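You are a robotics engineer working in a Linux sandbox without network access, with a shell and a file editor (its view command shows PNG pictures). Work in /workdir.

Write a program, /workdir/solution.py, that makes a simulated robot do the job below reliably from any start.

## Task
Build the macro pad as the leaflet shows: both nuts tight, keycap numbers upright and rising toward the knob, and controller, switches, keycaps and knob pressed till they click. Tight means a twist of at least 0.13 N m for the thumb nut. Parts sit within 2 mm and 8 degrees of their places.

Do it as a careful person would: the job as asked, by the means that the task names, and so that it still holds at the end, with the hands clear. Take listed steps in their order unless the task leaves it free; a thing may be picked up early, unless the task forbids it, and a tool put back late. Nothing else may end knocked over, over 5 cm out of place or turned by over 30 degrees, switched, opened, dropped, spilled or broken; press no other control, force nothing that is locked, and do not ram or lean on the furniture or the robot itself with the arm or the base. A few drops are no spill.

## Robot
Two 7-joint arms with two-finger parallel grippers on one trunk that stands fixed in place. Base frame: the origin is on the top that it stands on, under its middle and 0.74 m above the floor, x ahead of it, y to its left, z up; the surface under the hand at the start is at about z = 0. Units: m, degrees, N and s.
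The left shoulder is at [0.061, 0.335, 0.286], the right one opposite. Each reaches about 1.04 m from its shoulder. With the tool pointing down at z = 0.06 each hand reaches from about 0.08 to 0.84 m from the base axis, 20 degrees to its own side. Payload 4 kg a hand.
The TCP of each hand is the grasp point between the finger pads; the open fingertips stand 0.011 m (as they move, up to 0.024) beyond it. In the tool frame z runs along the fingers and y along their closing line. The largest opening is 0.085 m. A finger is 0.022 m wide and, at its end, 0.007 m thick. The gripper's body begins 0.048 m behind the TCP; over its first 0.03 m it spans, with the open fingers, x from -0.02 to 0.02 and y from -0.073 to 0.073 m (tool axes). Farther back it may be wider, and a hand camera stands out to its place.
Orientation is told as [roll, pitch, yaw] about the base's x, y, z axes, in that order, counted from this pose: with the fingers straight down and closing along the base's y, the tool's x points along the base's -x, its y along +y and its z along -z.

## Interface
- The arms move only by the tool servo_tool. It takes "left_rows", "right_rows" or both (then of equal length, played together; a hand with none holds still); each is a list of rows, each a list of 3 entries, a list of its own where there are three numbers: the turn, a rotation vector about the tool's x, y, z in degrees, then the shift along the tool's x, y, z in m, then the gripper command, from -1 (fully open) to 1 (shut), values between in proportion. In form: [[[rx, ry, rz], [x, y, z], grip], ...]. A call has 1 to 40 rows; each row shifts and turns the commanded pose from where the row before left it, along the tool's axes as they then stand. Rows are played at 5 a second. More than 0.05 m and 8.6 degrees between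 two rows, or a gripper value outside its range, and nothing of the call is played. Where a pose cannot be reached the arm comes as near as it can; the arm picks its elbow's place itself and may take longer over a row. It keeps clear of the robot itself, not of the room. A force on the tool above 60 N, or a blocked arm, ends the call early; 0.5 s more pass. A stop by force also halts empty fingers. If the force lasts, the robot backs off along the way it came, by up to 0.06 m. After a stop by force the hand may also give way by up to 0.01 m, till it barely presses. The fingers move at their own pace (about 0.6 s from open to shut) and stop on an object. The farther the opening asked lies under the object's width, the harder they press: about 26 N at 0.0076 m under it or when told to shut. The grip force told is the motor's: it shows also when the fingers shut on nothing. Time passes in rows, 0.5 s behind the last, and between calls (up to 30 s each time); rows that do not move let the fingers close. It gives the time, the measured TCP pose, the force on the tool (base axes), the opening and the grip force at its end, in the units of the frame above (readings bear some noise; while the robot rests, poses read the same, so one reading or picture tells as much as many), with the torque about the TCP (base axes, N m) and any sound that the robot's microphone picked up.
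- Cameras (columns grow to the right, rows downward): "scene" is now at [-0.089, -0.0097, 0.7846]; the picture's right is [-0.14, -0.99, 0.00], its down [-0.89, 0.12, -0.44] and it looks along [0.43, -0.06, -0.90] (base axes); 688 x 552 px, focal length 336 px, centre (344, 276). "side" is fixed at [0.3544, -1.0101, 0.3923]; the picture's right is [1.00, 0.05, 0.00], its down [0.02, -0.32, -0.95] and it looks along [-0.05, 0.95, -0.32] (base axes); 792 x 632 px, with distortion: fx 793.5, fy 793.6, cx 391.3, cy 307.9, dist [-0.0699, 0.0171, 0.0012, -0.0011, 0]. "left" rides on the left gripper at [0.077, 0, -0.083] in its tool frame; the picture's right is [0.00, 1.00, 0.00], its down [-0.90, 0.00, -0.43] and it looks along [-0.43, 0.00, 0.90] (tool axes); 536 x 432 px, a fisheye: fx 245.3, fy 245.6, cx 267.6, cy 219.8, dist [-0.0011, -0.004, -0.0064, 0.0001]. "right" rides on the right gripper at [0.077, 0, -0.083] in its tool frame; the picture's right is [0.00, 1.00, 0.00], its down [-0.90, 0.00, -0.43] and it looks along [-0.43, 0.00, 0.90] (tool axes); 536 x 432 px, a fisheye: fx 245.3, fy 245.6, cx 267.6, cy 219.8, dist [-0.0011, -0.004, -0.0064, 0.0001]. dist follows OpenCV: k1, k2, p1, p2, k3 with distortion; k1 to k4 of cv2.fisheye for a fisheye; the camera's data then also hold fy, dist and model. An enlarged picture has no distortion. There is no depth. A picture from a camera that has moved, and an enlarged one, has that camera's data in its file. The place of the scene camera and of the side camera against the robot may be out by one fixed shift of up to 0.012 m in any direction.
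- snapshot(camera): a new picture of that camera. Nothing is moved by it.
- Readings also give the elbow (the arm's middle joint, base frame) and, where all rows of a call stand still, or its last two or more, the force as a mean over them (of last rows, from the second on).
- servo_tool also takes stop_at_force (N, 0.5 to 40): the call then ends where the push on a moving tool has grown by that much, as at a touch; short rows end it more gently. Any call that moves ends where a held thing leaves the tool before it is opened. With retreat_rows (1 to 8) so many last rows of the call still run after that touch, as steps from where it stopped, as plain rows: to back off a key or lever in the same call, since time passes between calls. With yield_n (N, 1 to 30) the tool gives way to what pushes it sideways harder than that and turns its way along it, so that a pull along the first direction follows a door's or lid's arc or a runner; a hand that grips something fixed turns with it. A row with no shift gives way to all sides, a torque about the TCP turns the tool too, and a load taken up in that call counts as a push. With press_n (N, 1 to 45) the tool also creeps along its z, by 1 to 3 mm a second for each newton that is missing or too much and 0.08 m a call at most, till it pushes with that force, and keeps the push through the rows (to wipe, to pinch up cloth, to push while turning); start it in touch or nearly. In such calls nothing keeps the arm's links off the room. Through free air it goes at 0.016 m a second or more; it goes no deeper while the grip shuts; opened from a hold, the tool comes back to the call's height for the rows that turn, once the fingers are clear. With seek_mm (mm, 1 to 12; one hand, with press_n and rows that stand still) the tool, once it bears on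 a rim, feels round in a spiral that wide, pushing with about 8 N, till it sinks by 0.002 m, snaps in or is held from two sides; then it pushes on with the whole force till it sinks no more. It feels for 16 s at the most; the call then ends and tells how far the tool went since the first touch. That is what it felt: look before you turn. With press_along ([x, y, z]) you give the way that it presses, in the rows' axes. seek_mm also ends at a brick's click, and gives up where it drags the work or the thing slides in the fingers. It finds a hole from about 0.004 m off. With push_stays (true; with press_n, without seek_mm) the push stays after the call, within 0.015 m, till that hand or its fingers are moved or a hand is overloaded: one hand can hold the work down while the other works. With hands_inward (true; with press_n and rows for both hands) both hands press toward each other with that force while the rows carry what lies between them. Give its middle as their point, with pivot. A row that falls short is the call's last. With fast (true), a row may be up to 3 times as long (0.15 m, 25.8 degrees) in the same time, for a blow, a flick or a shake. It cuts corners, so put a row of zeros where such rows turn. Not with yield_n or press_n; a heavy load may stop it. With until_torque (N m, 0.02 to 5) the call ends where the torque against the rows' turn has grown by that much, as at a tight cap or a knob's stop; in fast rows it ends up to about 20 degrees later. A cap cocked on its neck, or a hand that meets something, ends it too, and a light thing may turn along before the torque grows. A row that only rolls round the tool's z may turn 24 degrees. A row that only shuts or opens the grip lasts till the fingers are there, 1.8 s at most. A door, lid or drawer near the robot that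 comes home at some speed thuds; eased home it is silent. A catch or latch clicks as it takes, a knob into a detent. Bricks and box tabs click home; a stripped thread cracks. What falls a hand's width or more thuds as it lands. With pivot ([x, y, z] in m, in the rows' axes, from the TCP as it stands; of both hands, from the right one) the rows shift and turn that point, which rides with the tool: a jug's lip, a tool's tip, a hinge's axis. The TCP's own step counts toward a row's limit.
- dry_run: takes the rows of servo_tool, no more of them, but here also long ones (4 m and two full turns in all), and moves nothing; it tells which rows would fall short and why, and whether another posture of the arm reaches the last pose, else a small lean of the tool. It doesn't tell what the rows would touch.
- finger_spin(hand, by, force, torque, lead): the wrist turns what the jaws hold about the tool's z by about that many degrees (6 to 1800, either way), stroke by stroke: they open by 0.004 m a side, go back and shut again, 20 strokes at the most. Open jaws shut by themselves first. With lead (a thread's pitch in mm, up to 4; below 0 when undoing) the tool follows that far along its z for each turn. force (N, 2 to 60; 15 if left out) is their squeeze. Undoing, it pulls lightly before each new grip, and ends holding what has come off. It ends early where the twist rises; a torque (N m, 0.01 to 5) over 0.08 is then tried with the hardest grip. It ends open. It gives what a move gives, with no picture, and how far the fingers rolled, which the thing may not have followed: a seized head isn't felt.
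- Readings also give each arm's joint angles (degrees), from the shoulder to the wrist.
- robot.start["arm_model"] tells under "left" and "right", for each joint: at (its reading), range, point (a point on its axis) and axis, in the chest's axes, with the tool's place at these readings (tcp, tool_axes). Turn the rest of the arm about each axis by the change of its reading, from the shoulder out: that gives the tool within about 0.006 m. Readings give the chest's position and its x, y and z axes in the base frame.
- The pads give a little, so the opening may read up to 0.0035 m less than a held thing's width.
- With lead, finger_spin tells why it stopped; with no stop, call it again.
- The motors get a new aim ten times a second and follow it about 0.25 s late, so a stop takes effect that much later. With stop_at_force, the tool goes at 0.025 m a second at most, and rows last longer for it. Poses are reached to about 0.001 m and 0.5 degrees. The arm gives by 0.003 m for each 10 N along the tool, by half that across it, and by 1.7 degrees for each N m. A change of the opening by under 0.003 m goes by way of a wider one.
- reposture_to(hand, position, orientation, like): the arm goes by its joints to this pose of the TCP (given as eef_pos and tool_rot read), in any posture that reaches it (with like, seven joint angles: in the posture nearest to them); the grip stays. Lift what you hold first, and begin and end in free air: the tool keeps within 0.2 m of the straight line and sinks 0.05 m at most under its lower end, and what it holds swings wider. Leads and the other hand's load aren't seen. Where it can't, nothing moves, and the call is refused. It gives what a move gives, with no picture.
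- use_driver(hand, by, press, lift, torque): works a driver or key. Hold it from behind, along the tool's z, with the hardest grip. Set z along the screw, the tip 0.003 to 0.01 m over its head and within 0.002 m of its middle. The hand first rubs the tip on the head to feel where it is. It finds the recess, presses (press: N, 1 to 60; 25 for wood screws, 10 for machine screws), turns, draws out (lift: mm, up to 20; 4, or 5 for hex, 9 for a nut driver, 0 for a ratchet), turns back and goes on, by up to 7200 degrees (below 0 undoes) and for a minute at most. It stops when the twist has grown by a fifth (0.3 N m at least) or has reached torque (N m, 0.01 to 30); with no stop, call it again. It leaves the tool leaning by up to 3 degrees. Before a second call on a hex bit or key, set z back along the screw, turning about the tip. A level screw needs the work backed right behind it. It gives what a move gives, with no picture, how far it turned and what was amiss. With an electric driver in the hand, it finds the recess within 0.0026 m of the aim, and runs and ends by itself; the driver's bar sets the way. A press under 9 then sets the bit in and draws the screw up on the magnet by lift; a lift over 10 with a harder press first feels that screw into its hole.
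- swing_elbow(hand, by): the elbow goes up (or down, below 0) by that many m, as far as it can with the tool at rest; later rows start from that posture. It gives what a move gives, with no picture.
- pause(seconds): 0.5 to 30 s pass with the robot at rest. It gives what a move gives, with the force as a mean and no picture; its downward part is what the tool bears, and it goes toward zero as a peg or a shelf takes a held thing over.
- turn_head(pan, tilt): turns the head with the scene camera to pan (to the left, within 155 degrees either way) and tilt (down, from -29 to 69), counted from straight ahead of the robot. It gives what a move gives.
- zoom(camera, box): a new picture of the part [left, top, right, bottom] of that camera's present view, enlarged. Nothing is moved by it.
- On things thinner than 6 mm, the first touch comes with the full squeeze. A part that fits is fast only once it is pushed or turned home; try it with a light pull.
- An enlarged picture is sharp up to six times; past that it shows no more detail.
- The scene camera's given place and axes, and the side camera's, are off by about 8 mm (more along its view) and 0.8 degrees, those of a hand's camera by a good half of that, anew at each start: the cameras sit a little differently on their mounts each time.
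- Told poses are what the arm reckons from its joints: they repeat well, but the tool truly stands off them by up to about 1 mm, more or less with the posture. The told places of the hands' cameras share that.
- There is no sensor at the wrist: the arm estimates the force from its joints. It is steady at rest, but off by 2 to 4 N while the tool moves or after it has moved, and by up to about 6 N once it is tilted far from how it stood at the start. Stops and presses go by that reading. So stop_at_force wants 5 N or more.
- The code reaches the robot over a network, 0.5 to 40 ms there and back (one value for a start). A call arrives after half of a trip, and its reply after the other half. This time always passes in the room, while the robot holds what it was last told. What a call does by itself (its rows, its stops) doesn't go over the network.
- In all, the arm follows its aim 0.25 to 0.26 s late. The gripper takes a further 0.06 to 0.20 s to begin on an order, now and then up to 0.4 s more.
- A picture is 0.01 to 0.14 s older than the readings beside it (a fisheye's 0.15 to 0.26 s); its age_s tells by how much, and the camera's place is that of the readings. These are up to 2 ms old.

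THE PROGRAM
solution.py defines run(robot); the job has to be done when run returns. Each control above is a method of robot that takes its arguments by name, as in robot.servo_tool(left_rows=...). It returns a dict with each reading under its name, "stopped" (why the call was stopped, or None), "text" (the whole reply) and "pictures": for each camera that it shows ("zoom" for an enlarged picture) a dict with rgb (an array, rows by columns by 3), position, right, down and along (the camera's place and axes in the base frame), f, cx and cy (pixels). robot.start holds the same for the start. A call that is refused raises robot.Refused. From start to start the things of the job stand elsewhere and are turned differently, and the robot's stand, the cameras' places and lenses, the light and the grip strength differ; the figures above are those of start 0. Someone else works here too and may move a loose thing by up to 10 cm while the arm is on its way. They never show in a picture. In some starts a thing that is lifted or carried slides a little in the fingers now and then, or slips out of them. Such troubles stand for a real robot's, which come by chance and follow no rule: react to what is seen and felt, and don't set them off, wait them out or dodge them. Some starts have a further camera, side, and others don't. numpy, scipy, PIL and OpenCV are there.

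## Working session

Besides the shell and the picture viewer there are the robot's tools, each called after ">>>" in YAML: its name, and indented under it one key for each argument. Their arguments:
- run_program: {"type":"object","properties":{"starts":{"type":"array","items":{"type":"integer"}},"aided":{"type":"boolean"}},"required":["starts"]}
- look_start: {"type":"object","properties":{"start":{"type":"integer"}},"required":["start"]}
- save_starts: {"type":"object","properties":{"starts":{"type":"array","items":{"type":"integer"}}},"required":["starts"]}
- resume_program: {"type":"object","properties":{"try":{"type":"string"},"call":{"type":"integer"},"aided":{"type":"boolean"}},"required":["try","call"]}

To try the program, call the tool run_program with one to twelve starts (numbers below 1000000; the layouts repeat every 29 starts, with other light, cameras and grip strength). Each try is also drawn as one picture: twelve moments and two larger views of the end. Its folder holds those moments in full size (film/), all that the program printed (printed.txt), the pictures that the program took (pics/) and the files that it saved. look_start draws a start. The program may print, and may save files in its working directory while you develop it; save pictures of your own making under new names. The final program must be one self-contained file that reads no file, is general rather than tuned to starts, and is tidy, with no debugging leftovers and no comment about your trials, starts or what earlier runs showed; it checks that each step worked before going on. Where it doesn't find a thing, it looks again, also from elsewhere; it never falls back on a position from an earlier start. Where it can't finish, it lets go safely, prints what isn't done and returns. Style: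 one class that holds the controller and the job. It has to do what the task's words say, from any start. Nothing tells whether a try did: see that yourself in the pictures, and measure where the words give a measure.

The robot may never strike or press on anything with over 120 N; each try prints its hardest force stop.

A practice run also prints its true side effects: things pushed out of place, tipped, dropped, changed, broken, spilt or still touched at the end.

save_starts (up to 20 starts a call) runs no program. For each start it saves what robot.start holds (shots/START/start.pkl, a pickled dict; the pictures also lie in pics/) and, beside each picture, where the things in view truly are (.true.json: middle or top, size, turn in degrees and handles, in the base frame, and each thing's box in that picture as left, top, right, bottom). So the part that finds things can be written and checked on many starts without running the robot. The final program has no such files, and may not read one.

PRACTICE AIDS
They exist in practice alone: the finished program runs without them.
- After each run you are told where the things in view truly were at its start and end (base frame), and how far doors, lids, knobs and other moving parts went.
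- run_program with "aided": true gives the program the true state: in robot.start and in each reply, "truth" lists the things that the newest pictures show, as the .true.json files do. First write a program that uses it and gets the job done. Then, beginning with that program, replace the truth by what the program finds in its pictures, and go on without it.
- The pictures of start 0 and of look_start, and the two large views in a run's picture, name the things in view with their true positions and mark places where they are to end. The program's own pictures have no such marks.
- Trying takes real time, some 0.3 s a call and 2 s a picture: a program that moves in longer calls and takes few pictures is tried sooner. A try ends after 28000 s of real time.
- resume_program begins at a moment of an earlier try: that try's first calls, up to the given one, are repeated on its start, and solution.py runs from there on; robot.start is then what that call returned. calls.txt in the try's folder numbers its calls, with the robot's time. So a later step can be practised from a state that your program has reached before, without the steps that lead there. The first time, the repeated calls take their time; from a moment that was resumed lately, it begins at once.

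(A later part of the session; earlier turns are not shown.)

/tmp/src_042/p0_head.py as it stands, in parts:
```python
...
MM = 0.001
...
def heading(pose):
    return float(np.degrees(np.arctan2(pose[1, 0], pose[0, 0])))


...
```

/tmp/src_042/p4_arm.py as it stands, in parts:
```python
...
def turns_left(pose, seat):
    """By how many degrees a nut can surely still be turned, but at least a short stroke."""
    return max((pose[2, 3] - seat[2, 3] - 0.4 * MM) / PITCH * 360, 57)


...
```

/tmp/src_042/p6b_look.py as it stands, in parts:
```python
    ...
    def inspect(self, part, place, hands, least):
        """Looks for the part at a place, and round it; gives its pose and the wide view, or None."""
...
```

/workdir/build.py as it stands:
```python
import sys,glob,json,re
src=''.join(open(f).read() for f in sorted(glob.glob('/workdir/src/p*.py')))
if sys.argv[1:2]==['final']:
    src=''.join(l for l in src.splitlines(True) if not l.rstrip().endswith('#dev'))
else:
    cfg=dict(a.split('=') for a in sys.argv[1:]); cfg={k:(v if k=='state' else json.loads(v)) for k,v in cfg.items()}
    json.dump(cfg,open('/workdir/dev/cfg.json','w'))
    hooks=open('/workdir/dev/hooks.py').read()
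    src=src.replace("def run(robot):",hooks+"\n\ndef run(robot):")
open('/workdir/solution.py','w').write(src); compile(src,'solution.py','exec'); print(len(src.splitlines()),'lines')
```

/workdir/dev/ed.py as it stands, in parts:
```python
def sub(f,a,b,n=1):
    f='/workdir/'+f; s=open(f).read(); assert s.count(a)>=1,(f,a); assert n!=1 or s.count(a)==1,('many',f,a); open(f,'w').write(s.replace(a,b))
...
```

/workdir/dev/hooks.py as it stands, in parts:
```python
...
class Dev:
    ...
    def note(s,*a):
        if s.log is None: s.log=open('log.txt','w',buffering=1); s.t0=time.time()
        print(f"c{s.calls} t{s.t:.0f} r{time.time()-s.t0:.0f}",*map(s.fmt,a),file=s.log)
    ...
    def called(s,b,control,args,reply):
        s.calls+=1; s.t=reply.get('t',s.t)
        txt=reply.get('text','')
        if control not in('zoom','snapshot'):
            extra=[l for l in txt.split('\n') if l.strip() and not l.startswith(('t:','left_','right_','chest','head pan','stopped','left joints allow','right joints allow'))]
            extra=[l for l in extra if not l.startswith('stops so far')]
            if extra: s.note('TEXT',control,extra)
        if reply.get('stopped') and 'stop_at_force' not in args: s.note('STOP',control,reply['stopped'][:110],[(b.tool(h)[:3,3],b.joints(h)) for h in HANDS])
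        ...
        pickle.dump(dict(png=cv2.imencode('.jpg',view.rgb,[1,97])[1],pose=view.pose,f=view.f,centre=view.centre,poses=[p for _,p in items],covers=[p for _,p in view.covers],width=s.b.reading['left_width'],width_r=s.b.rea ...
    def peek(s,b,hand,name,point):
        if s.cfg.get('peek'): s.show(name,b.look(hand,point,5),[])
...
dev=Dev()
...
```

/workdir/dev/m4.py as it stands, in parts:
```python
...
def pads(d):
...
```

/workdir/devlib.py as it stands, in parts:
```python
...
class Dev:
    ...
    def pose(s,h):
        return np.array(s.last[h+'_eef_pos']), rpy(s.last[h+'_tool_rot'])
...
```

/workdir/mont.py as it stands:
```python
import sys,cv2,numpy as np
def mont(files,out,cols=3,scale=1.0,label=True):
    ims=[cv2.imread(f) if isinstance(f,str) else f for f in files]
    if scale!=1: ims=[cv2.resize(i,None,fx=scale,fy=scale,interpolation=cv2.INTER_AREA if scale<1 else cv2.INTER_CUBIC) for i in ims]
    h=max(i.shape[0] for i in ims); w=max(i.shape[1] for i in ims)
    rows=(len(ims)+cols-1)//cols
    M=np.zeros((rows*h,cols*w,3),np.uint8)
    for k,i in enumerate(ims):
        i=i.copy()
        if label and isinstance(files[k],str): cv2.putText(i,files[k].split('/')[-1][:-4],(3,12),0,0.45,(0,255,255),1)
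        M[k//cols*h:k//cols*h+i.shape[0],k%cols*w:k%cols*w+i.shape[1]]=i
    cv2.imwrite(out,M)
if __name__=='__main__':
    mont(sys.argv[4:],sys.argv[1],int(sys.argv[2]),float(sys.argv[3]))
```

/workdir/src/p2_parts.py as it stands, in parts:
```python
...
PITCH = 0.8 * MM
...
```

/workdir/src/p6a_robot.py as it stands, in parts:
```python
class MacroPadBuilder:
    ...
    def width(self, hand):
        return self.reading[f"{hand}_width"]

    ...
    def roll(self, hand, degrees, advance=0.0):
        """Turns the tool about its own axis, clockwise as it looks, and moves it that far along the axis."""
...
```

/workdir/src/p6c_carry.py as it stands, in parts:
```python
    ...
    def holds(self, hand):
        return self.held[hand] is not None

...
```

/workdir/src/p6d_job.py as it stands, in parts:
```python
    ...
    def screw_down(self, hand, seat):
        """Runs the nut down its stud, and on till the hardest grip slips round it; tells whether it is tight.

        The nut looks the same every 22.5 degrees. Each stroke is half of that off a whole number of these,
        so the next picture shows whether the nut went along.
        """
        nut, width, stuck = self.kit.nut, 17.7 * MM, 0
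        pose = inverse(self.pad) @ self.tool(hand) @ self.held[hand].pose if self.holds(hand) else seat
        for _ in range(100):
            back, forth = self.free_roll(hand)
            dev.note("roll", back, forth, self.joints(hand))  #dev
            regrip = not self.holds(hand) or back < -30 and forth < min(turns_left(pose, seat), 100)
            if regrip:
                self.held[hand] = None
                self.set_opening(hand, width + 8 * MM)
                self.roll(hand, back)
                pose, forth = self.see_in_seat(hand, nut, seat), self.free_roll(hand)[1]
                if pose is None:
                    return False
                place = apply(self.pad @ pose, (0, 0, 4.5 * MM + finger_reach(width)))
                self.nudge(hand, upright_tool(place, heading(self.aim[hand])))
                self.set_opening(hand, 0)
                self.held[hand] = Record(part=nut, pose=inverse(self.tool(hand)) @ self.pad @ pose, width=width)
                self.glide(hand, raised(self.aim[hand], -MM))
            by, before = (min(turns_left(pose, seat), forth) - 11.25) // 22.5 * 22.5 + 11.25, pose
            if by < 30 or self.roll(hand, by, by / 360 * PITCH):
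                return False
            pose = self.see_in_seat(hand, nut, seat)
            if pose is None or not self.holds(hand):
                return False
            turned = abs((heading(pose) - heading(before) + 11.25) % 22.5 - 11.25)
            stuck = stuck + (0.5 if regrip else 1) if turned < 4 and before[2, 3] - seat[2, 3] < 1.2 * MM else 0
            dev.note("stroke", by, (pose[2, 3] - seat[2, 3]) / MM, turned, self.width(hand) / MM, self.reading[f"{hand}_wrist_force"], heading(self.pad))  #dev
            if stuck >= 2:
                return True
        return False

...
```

```bash
cd /workdir; head -8 runs/055_start218/printed.txt | cut -c1-400; cp -r src /tmp/src_054; python3 - <<'E'
exec(open('/workdir/dev/ed.py').read())
import inspect; print(inspect.getsource(sub) if False else open('/workdir/dev/ed.py').read())
E
```

```text
[{'name': 'thumb nut', 'centre': [0.459, 0.121, 0.006], 'size': [0.018, 0.018, 0.012], 'yaw': -169.0, 'tilt': 0, 'foot_top_z': [0.0, 0.012]}, {'name': 'thumb nut', 'centre': [0.126, 0.026, 0.031], 'size': [0.018, 0.018, 0.012], 'yaw': 173.0, 'tilt': 0, 'foot_top_z': [0.025, 0.037]}]
open 16.7 0.48 [{'centre': [0.126, 0.026, 0.031], 'yaw': 173.0}] [-0.04, 0.01, -0.06]
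 stroke 0 17.3 0.32 17.2 [{'centre': [0.126, 0.026, 0.031], 'yaw': 174.0}] [-0.17, -0.11, 0.02] [-0.15, -0.07, 0.03] 9.16
 stroke 1 13.2 0.37 16.8 [{'centre': [0.126, 0.026, 0.031], 'yaw': 148.0}] [0.12, -0.17, -0.09] [0.07, -0.1, -0.08] 9.13
 stroke 2 2.6 0.3 16.8 [{'centre': [0.126, 0.026, 0.031], 'yaw': 114.0}] [0.02, -0.18, 0.04] [0.02, -0.12, -0.01] 8.86
 stroke 3 14.0 0.37 16.8 [{'centre': [0.126, 0.026, 0.03], 'yaw': 81.0}] [0.03, -0.17, -0.05] [0.0, -0.19, -0.03] 8.67
open 13.3 0.44 [{'centre': [0.126, 0.026, 0.03], 'yaw': 81.0}] [-0.09, -0.14, 0.05]
 stroke 0 13.5 0.14 17.6 [{'centre': [0.126, 0.026, 0.03], 'yaw': 82.0}] [-0.08, -0.17, -0.07] [-0.09, -0.14, -0.08] 9.17
def sub(f,a,b,n=1):
    f='/workdir/'+f; s=open(f).read(); assert s.count(a)>=1,(f,a); assert n!=1 or s.count(a)==1,('many',f,a); open(f,'w').write(s.replace(a,b))
def between(f,a,b,new):
    f='/workdir/'+f; s=open(f).read(); i=s.index(a); j=s.index(b,i+1) if b else len(s); open(f,'w').write(s[:i]+new+s[j:])
```

```bash
cd /workdir; python3 - <<'E'
exec(open('/workdir/dev/ed.py').read())
f='src/p6d_job.py'
sub(f,'''        so the next picture shows whether the nut went along.
        """''','''        so the next picture shows whether the nut went along. The first stroke of a new grip tells nothing,
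        since the nut then settles between the pads.
        """''')
sub(f,'''            regrip = not self.holds(hand) or back < -30 and forth < min(turns_left(pose, seat), 100)
''','''            low = pose[2, 3] - seat[2, 3] < 1.2 * MM
            regrip = not self.holds(hand) or forth < 30 or back < -30 and forth < 100 and not low
''')
sub(f,'''            by, before = (min(turns_left(pose, seat), forth) - 11.25) // 22.5 * 22.5 + 11.25, pose
            if by < 30 or self.roll(hand, by, by / 360 * PITCH):
''','''            longest = min(turns_left(pose, seat), forth - 35 * (regrip and low))
            by, before = max((longest - 11.25) // 22.5, 1) * 22.5 + 11.25, pose
            if forth < 30 or self.roll(hand, by, by / 360 * PITCH):
''')
sub(f,'''            stuck = stuck + (0.5 if regrip else 1) if turned < 4 and before[2, 3] - seat[2, 3] < 1.2 * MM else 0
            dev.note("stroke", by, (pose[2, 3] - seat[2, 3]) / MM, turned, self.width(hand) / MM, self.reading[f"{hand}_wrist_force"], heading(self.pad))  #dev
            if stuck >= 2:
''','''            if not regrip:
                stuck = stuck + 1 if low and turned < 4 else 0
            dev.note("stroke", by, (pose[2, 3] - seat[2, 3]) / MM, turned, self.width(hand) / MM, int(regrip), stuck, dev.nut(self, seat), heading(self.pad))  #dev
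            if stuck == 3:
''')
sub('dev/hooks.py',"        txt=reply.get('text','')\n","        txt=reply.get('text',''); s.truth=reply.get('truth') or s.__dict__.get('truth')\n")
sub('dev/hooks.py',"    def peek(","""    def nut(s,b,seat):
        c=[t for t in s.truth or [] if 'nut' in t['name'] and np.linalg.norm(np.array(t['centre'][:2])-(b.pad@seat)[:2,3])<0.02]
        return c[0]['yaw'] if c else '-'
    def peek(""")
E
sed -n '/def screw_down/,/def press(/p' src/p6d_job.py; python3 build.py until=4 save=false
```

```text
    def screw_down(self, hand, seat):
        """Runs the nut down its stud, and on till the hardest grip slips round it; tells whether it is tight.

        The nut looks the same every 22.5 degrees. Each stroke is half of that off a whole number of these,
        so the next picture shows whether the nut went along. The first stroke of a new grip tells nothing,
        since the nut then settles between the pads.
        """
        nut, width, stuck = self.kit.nut, 17.7 * MM, 0
        pose = inverse(self.pad) @ self.tool(hand) @ self.held[hand].pose if self.holds(hand) else seat
        for _ in range(100):
            back, forth = self.free_roll(hand)
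            dev.note("roll", back, forth, self.joints(hand))  #dev
            low = pose[2, 3] - seat[2, 3] < 1.2 * MM
            regrip = not self.holds(hand) or forth < 30 or back < -30 and forth < 100 and not low
            if regrip:
                self.held[hand] = None
                self.set_opening(hand, width + 8 * MM)
                self.roll(hand, back)
                pose, forth = self.see_in_seat(hand, nut, seat), self.free_roll(hand)[1]
                if pose is None:
                    return False
                place = apply(self.pad @ pose, (0, 0, 4.5 * MM + finger_reach(width)))
                self.nudge(hand, upright_tool(place, heading(self.aim[hand])))
                self.set_opening(hand, 0)
                self.held[hand] = Record(part=nut, pose=inverse(self.tool(hand)) @ self.pad @ pose, width=width)
                self.glide(hand, raised(self.aim[hand], -MM))
            longest = min(turns_left(pose, seat), forth - 35 * (regrip and low))
            by, before = max((longest - 11.25) // 22.5, 1) * 22.5 + 11.25, pose
            if forth < 30 or self.roll(hand, by, by / 360 * PITCH):
                return False
            pose = self.see_in_seat(hand, nut, seat)
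            if pose is None or not self.holds(hand):
                return False
            turned = abs((heading(pose) - heading(before) + 11.25) % 22.5 - 11.25)
            if not regrip:
                stuck = stuck + 1 if low and turned < 4 else 0
            dev.note("stroke", by, (pose[2, 3] - seat[2, 3]) / MM, turned, self.width(hand) / MM, int(regrip), stuck, dev.nut(self, seat), heading(self.pad))  #dev
            if stuck == 3:
                return True
        return False

    def press(self, hand, part, seat, hard):
2237 lines
```

>>> run_program:
  starts: [218,221,219,204]
  aided: true

```text
start 218: the program ran to its end; ended at 669 s after 590 calls; force stops 0; side effects: none; picture: runs/056_start218/film.png
truly, at the start (base frame, m): macro pad base middle [0.204, 0.033, 0.017], turned 9.0 degrees; circuit board middle [0.428, 0.261, 0.023], turned -81.0 degrees; switch plate middle [0.403, -0.043, 0.014], turned -95.0 degrees; thumb nut middle [0.459, 0.121, 0.006], turned -169.0 degrees; thumb nut middle [0.209, -0.058, 0.006], turned 14.0 degrees; blue controller middle [0.276, 0.195, 0.006], turned -3.0 degrees; key switch middle [0.292, 0.138, 0.008], turned 159.0 degrees; key switch middle [0.364, 0.113, 0.008], turned -88.0 degrees; key switch middle [0.188, 0.136, 0.008], turned 152.0 degrees; key switch middle [0.326, 0.511, 0.008], turned -168.0 degrees; key switch middle [0.421, 0.519, 0.008], turned 20.0 degrees; key switch middle [0.325, 0.221, 0.008], turned 124.0 degrees; red keycap middle [0.196, -0.16, 0.006], turned -116.0 degrees; orange keycap middle [0.147, -0.24, 0.006], turned 39.0 degrees; yellow keycap middle [0.261, -0.185, 0.006], turned -69.0 degrees; green keycap middle [0.516, -0.111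, 0.006], turned -79.0 degrees
truly, at the end (base frame, m): macro pad base middle [0.201, 0.03, 0.017], turned 8.0 degrees; circuit board middle [0.202, 0.029, 0.029], turned 8.0 degrees; switch plate middle [0.202, 0.029, 0.022], turned 8.0 degrees; thumb nut middle [0.276, 0.045, 0.03], turned 101.0 degrees; thumb nut middle [0.125, 0.024, 0.03], turned -54.0 degrees; blue controller middle [0.276, 0.195, 0.006], turned -3.0 degrees; key switch middle [0.292, 0.138, 0.008], turned 159.0 degrees; key switch middle [0.364, 0.113, 0.008], turned -88.0 degrees; key switch middle [0.188, 0.136, 0.008], turned 152.0 degrees; key switch middle [0.326, 0.511, 0.008], turned -168.0 degrees; key switch middle [0.421, 0.519, 0.008], turned 20.0 degrees; key switch middle [0.325, 0.221, 0.008], turned 124.0 degrees; red keycap middle [0.196, -0.16, 0.006], turned -116.0 degrees; orange keycap middle [0.147, -0.24, 0.006], turned 39.0 degrees; yellow keycap middle [0.261, -0.185, 0.006], turned -69.0 degrees; green keycap middle [0.516, -0.111, 0.006], turned -79.0 degrees
Cannot go on: until.
Not fitted: controller, switch, switch, switch, switch, switch, switch, keycap F1, keycap F2, keycap F3, keycap F4, keycap F5, keycap F6, knob.

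start 221: the program ran to its end; ended at 755 s after 686 calls; force stops 0; side effects: none; picture: runs/056_start221/film.png
truly, at the start (base frame, m): macro pad base middle [0.146, 0.086, 0.017], turned 70.0 degrees; circuit board middle [0.384, 0.177, 0.023], turned -95.0 degrees; switch plate middle [0.327, -0.067, 0.014], turned -69.0 degrees; thumb nut middle [0.419, -0.23, 0.006], turned 89.0 degrees; thumb nut middle [0.629, -0.235, 0.006], turned -179.0 degrees; blue controller middle [0.344, 0.447, 0.006], turned 101.0 degrees; key switch middle [0.35, 0.328, 0.008], turned 53.0 degrees; key switch middle [0.134, 0.262, 0.008], turned -57.0 degrees; key switch middle [0.455, 0.172, 0.008], turned -110.0 degrees; key switch middle [0.481, 0.299, 0.008], turned -74.0 degrees; key switch middle [0.406, 0.409, 0.008], turned 64.0 degrees; key switch middle [0.214, 0.388, 0.008], turned 103.0 degrees; red keycap middle [0.434, -0.112, 0.006], turned -55.0 degrees; orange keycap middle [0.224, -0.102, 0.006], turned -59.0 degrees; yellow keycap middle [0.217, -0.318, 0.006], turned -59.0 degrees; green keycap middle [0.208, -0.225, 0.006], turned -172.0 degrees
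truly, at the end (base frame, m): macro pad base middle [0.143, 0.086, 0.017], turned 70.0 degrees; circuit board middle [0.143, 0.087, 0.029], turned 70.0 degrees; switch plate middle [0.142, 0.087, 0.022], turned 70.0 degrees; thumb nut middle [0.112, 0.016, 0.03], turned 38.0 degrees; thumb nut middle [0.164, 0.159, 0.03], turned -79.0 degrees; blue controller middle [0.344, 0.447, 0.006], turned 101.0 degrees; key switch middle [0.35, 0.328, 0.008], turned 53.0 degrees; key switch middle [0.134, 0.262, 0.008], turned -57.0 degrees; key switch middle [0.455, 0.172, 0.008], turned -110.0 degrees; key switch middle [0.481, 0.299, 0.008], turned -74.0 degrees; key switch middle [0.406, 0.409, 0.008], turned 64.0 degrees; key switch middle [0.214, 0.388, 0.008], turned 103.0 degrees; red keycap middle [0.434, -0.112, 0.006], turned -55.0 degrees; orange keycap middle [0.224, -0.102, 0.006], turned -59.0 degrees; yellow keycap middle [0.217, -0.318, 0.006], turned -59.0 degrees; green keycap middle [0.208, -0.225, 0.006], turned -172.0 degrees
Cannot go on: until.
Not fitted: controller, switch, switch, switch, switch, switch, switch, keycap F1, keycap F2, keycap F3, keycap F4, keycap F5, keycap F6, knob.

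start 219: the program ran to its end; ended at 679 s after 564 calls; force stops 0; side effects: none; picture: runs/056_start219/film.png
truly, at the start (base frame, m): macro pad base middle [0.202, 0.21, 0.017], turned 171.0 degrees; circuit board middle [0.381, 0.343, 0.023], turned -92.0 degrees; switch plate middle [0.411, 0.036, 0.014], turned -103.0 degrees; thumb nut middle [0.438, -0.21, 0.006], turned 88.0 degrees; thumb nut middle [0.144, 0.095, 0.006], turned -19.0 degrees; blue controller middle [0.483, 0.387, 0.006], turned -169.0 degrees; key switch middle [0.2, 0.395, 0.008], turned 8.0 degrees; key switch middle [0.491, 0.314, 0.008], turned -179.0 degrees; key switch middle [0.259, 0.116, 0.008], turned -69.0 degrees; key switch middle [0.322, 0.514, 0.008], turned -135.0 degrees; key switch middle [0.142, 0.369, 0.008], turned -138.0 degrees; key switch middle [0.22, 0.286, 0.008], turned 6.0 degrees; red keycap middle [0.418, -0.13, 0.006], turned -105.0 degrees; orange keycap middle [0.293, -0.237, 0.006], turned -110.0 degrees; yellow keycap middle [0.21, -0.221, 0.006], turned -64.0 degrees; green keycap middle [0.251, -0.025, 0.006], turned -114.0 degrees
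truly, at the end (base frame, m): macro pad base middle [0.203, 0.21, 0.017], turned 171.0 degrees; circuit board middle [0.202, 0.21, 0.029], turned 171.0 degrees; switch plate middle [0.202, 0.211, 0.022], turned 171.0 degrees; thumb nut middle [0.127, 0.217, 0.03], turned 175.0 degrees; thumb nut middle [0.277, 0.194, 0.03], turned -47.0 degrees; blue controller middle [0.483, 0.387, 0.006], turned -169.0 degrees; key switch middle [0.2, 0.395, 0.008], turned 8.0 degrees; key switch middle [0.491, 0.314, 0.008], turned -179.0 degrees; key switch middle [0.259, 0.116, 0.008], turned -69.0 degrees; key switch middle [0.322, 0.514, 0.008], turned -135.0 degrees; key switch middle [0.142, 0.369, 0.008], turned -138.0 degrees; key switch middle [0.22, 0.286, 0.008], turned 6.0 degrees; red keycap middle [0.418, -0.13, 0.006], turned -105.0 degrees; orange keycap middle [0.293, -0.237, 0.006], turned -110.0 degrees; yellow keycap middle [0.21, -0.221, 0.006], turned -64.0 degrees; green keycap middle [0.251, -0.025, 0.006], turned -114.0 degrees
Cannot go on: until.
Not fitted: controller, switch, switch, switch, switch, switch, switch, keycap F1, keycap F2, keycap F3, keycap F4, keycap F5, keycap F6, knob.

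start 204: the program ran to its end; ended at 591 s after 456 calls; force stops 0; side effects: none; picture: runs/056_start204/film.png
truly, at the start (base frame, m): macro pad base middle [0.292, -0.004, 0.017], turned -84.0 degrees; circuit board middle [0.199, 0.134, 0.011], turned 88.0 degrees; switch plate middle [0.403, -0.092, 0.014], turned -103.0 degrees; thumb nut middle [0.282, -0.173, 0.006], turned -90.0 degrees; thumb nut middle [0.403, -0.266, 0.006], turned 112.0 degrees; blue controller middle [0.266, 0.374, 0.006], turned 22.0 degrees; key switch middle [0.435, 0.047, 0.008], turned 34.0 degrees; key switch middle [0.197, -0.128, 0.008], turned -54.0 degrees; key switch middle [0.347, 0.228, 0.02], turned -16.0 degrees; key switch middle [0.355, 0.411, 0.008], turned -17.0 degrees; key switch middle [0.165, -0.053, 0.008], turned 132.0 degrees; key switch middle [0.462, 0.307, 0.008], turned -46.0 degrees; red keycap middle [0.218, -0.22, 0.006], turned -86.0 degrees; orange keycap middle [0.275, -0.291, 0.006], turned -87.0 degrees; yellow keycap middle [0.425, -0.227, 0.006], turned -85.0 degrees; green keycap middle [0.258, -0.343, 0.006], turned 92.0 degrees
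truly, at the end (base frame, m): macro pad base middle [0.29, -0.004, 0.017], turned -86.0 degrees; circuit board middle [0.289, -0.003, 0.029], turned -86.0 degrees; switch plate middle [0.29, -0.003, 0.022], turned -86.0 degrees; thumb nut middle [0.29, 0.072, 0.03], turned -82.0 degrees; thumb nut middle [0.3, -0.079, 0.03], turned 109.0 degrees; blue controller middle [0.266, 0.374, 0.006], turned 22.0 degrees; key switch middle [0.435, 0.047, 0.008], turned 34.0 degrees; key switch middle [0.197, -0.128, 0.008], turned -54.0 degrees; key switch middle [0.347, 0.228, 0.02], turned -16.0 degrees; key switch middle [0.355, 0.411, 0.008], turned -17.0 degrees; key switch middle [0.165, -0.055, 0.008], turned 132.0 degrees; key switch middle [0.462, 0.307, 0.008], turned -46.0 degrees; red keycap middle [0.218, -0.22, 0.006], turned -86.0 degrees; orange keycap middle [0.275, -0.291, 0.006], turned -87.0 degrees; yellow keycap middle [0.425, -0.227, 0.006], turned -85.0 degrees; green keycap middle [0.258, -0.343, 0.006], turned 92.0 degrees
Cannot go on: until.
Not fitted: controller, switch, switch, switch, switch, switch, switch, keycap F1, keycap F2, keycap F3, keycap F4, keycap F5, keycap F6, knob.
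```

```bash
cd /workdir; for d in runs/056_*; do for k in 2 3; do echo "$d $k: $(awk "/===== $k /,/===== $((k+1)) /" $d/log.txt | grep stroke | tail -11 | awk '{printf "%s%.0f/h%.1f/t%.0f/y%s/s%s  ", ($9?"R":""),$5,$6,$7,$11,$10}')"; done; done
fs=""; for d in runs/054_*; do fs="$fs $(ls $d/dbg/*_pad.jpg | sort -V | tail -1)"; done; python3 mont.py /tmp/m.png 4 0.7 $fs
```

```text
runs/056_start204 2: R281/h2.0/t11/y141.000/s0  R281/h1.5/t8/y-138.000/s0  R281/h1.0/t10/y-61.000/s0  56/h0.9/t11/y-116.000/s0  R259/h0.2/t10/y-16.000/s0  56/h0.5/t6/y-65.000/s0  R214/h0.2/t10/y-79.000/s0  56/h0.2/t2/y-79.000/s1  34/h0.5/t0/y-80.000/s2  R169/h-0.0/t1/y-80.000/s2  56/h0.1/t1/y-81.000/s3  
runs/056_start204 3: 79/h1.1/t10/y-42.000/s0  R259/h0.6/t10/y57.000/s0  56/h0.6/t10/y1.000/s0  R146/h0.1/t11/y-145.000/s0  56/h0.1/t11/y159.000/s0  56/h0.1/t8/y122.000/s0  34/h0.2/t11/y110.000/s0  R56/h0.4/t1/y109.000/s0  56/h-0.1/t2/y109.000/s1  56/h-0.0/t0/y109.000/s2  56/h-0.2/t0/y109.000/s3  
runs/056_start218 2: 34/h0.5/t11/y135.000/s0  R56/h-0.2/t10/y78.000/s0  34/h0.4/t10/y45.000/s0  R56/h-0.3/t11/y-11.000/s0  34/h0.2/t8/y-42.000/s0  R56/h-0.4/t8/y-51.000/s0  34/h0.3/t1/y-52.000/s1  R56/h-0.4/t1/y-52.000/s1  34/h0.5/t1/y-52.000/s2  R56/h-0.3/t1/y-52.000/s2  34/h0.3/t1/y-52.000/s3  
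runs/056_start218 3: R281/h2.6/t9/y-125.000/s0  R281/h1.8/t7/y-49.000/s0  R281/h1.3/t2/y39.000/s0  R281/h0.9/t5/y128.000/s0  79/h-0.1/t10/y49.000/s0  R56/h1.1/t8/y-8.000/s0  281/h-0.1/t5/y106.000/s0  R56/h0.0/t3/y103.000/s0  56/h0.2/t0/y102.000/s1  56/h0.1/t1/y102.000/s2  56/h-0.4/t0/y101.000/s3  
runs/056_start219 2: R281/h3.1/t4/y-105.000/s0  R281/h2.5/t8/y-24.000/s0  R281/h1.6/t11/y55.000/s0  R281/h1.2/t11/y132.000/s0  R281/h0.5/t10/y-149.000/s0  R214/h-0.2/t6/y2.000/s0  34/h0.0/t10/y-30.000/s0  R56/h0.1/t8/y-44.000/s0  56/h0.0/t1/y-46.000/s1  56/h0.0/t1/y-46.000/s2  56/h0.3/t1/y-47.000/s3  
runs/056_start219 3: R56/h0.4/t11/y63.000/s0  56/h0.3/t11/y6.000/s0  34/h0.4/t11/y-27.000/s0  R56/h0.0/t11/y-84.000/s0  56/h0.0/t11/y-140.000/s0  56/h-0.1/t10/y-175.000/s0  R56/h-0.2/t9/y176.000/s0  56/h-0.0/t0/y175.000/s1  34/h-0.0/t0/y175.000/s2  R56/h-0.2/t1/y175.000/s2  56/h0.0/t1/y175.000/s3  
runs/056_start221 2: 34/h-0.0/t11/y124.000/s0  R34/h-0.1/t10/y90.000/s0  34/h-0.3/t9/y57.000/s0  R34/h-0.3/t10/y45.000/s0  34/h-0.2/t8/y37.000/s0  R34/h-0.3/t0/y37.000/s0  34/h-0.2/t1/y37.000/s1  R34/h-0.1/t3/y37.000/s1  34/h-0.2/t4/y37.000/s2  R34/h-0.3/t0/y37.000/s2  34/h-0.2/t0/y37.000/s3  
runs/056_start221 3: R281/h0.8/t1/y-35.000/s0  R214/h0.6/t2/y121.000/s0  56/h0.2/t11/y65.000/s0  R56/h0.2/t1/y18.000/s0  56/h0.2/t10/y-38.000/s0  56/h0.1/t8/y-75.000/s0  56/h0.4/t6/y-77.000/s0  56/h-0.1/t1/y-78.000/s1  34/h-0.2/t1/y-78.000/s2  R56/h0.0/t0/y-78.000/s2  56/h0.1/t1/y-79.000/s3  
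```

View /tmp/m.png

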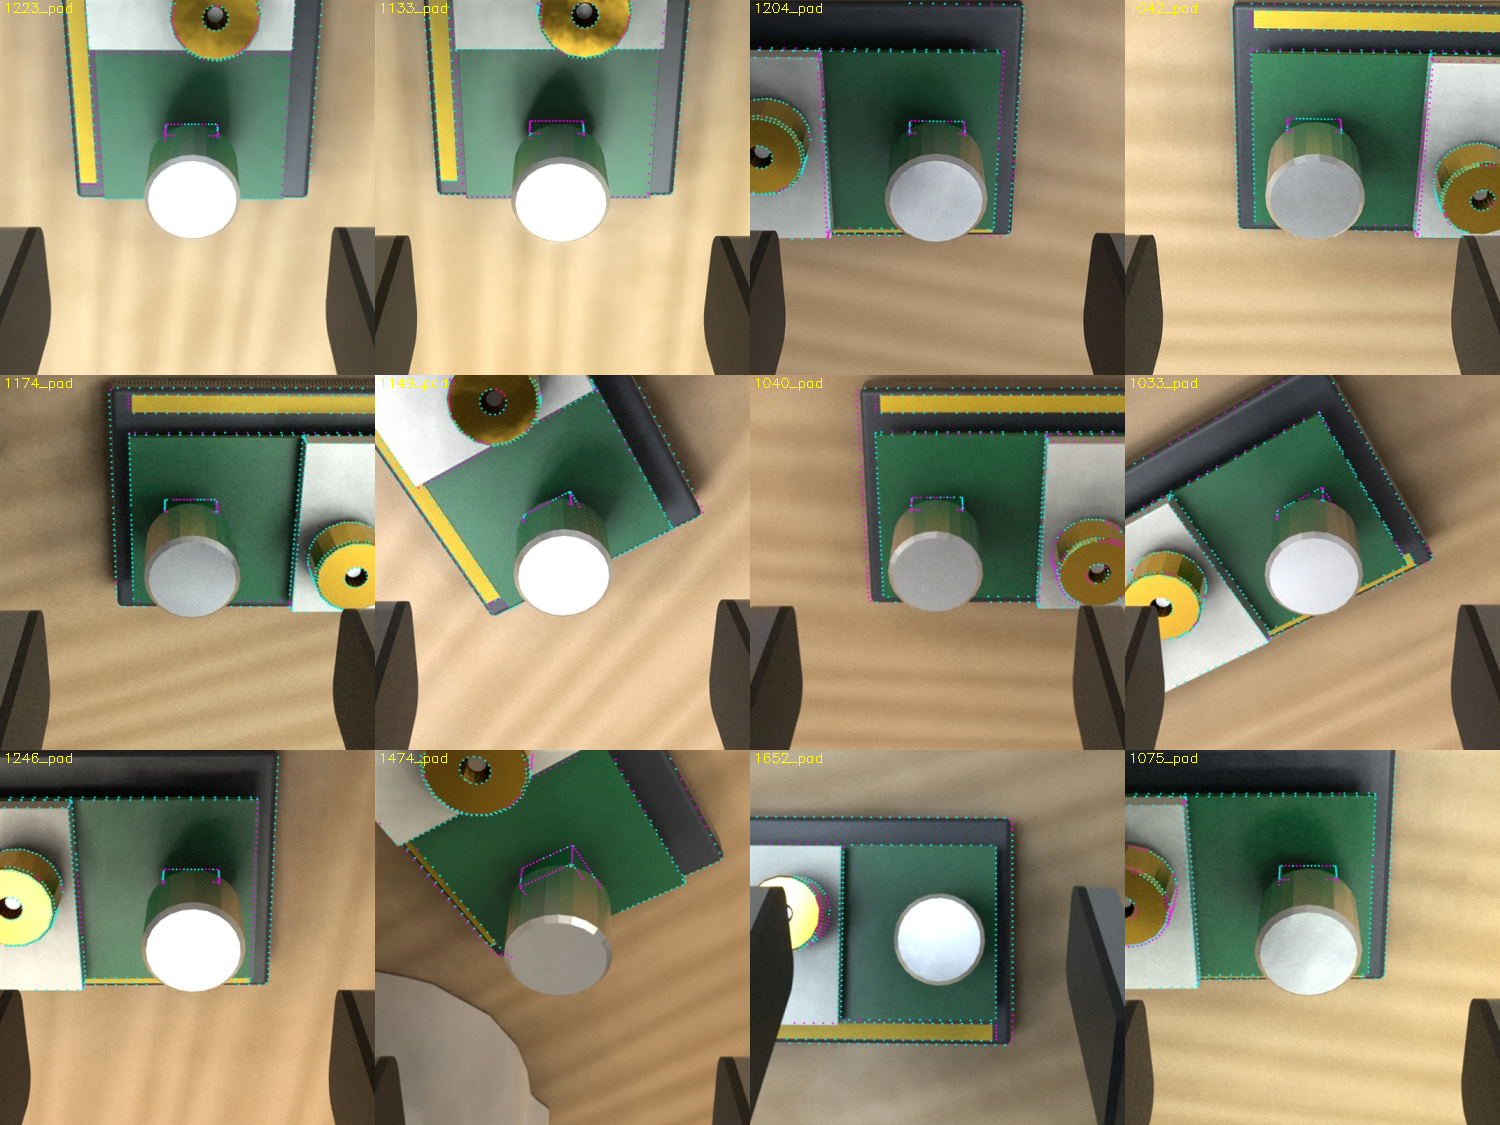

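```bash
cd /workdir; fs=""; for d in runs/054_*; do fs="$fs $(ls $d/dbg/*_seated.jpg | sort -V | tail -2 | head -1)"; done; python3 mont.py /tmp/m.png 4 0.7 $fs; python3 build.py final; awk 'length>120' solution.py | wc -l; grep -n "dev\b\|dev\.\|open(" solution.py; python3 -m pyflakes solution.py 2>&1 | head
```

```text
2102 lines
0
python3.13: No module named pyflakes
```

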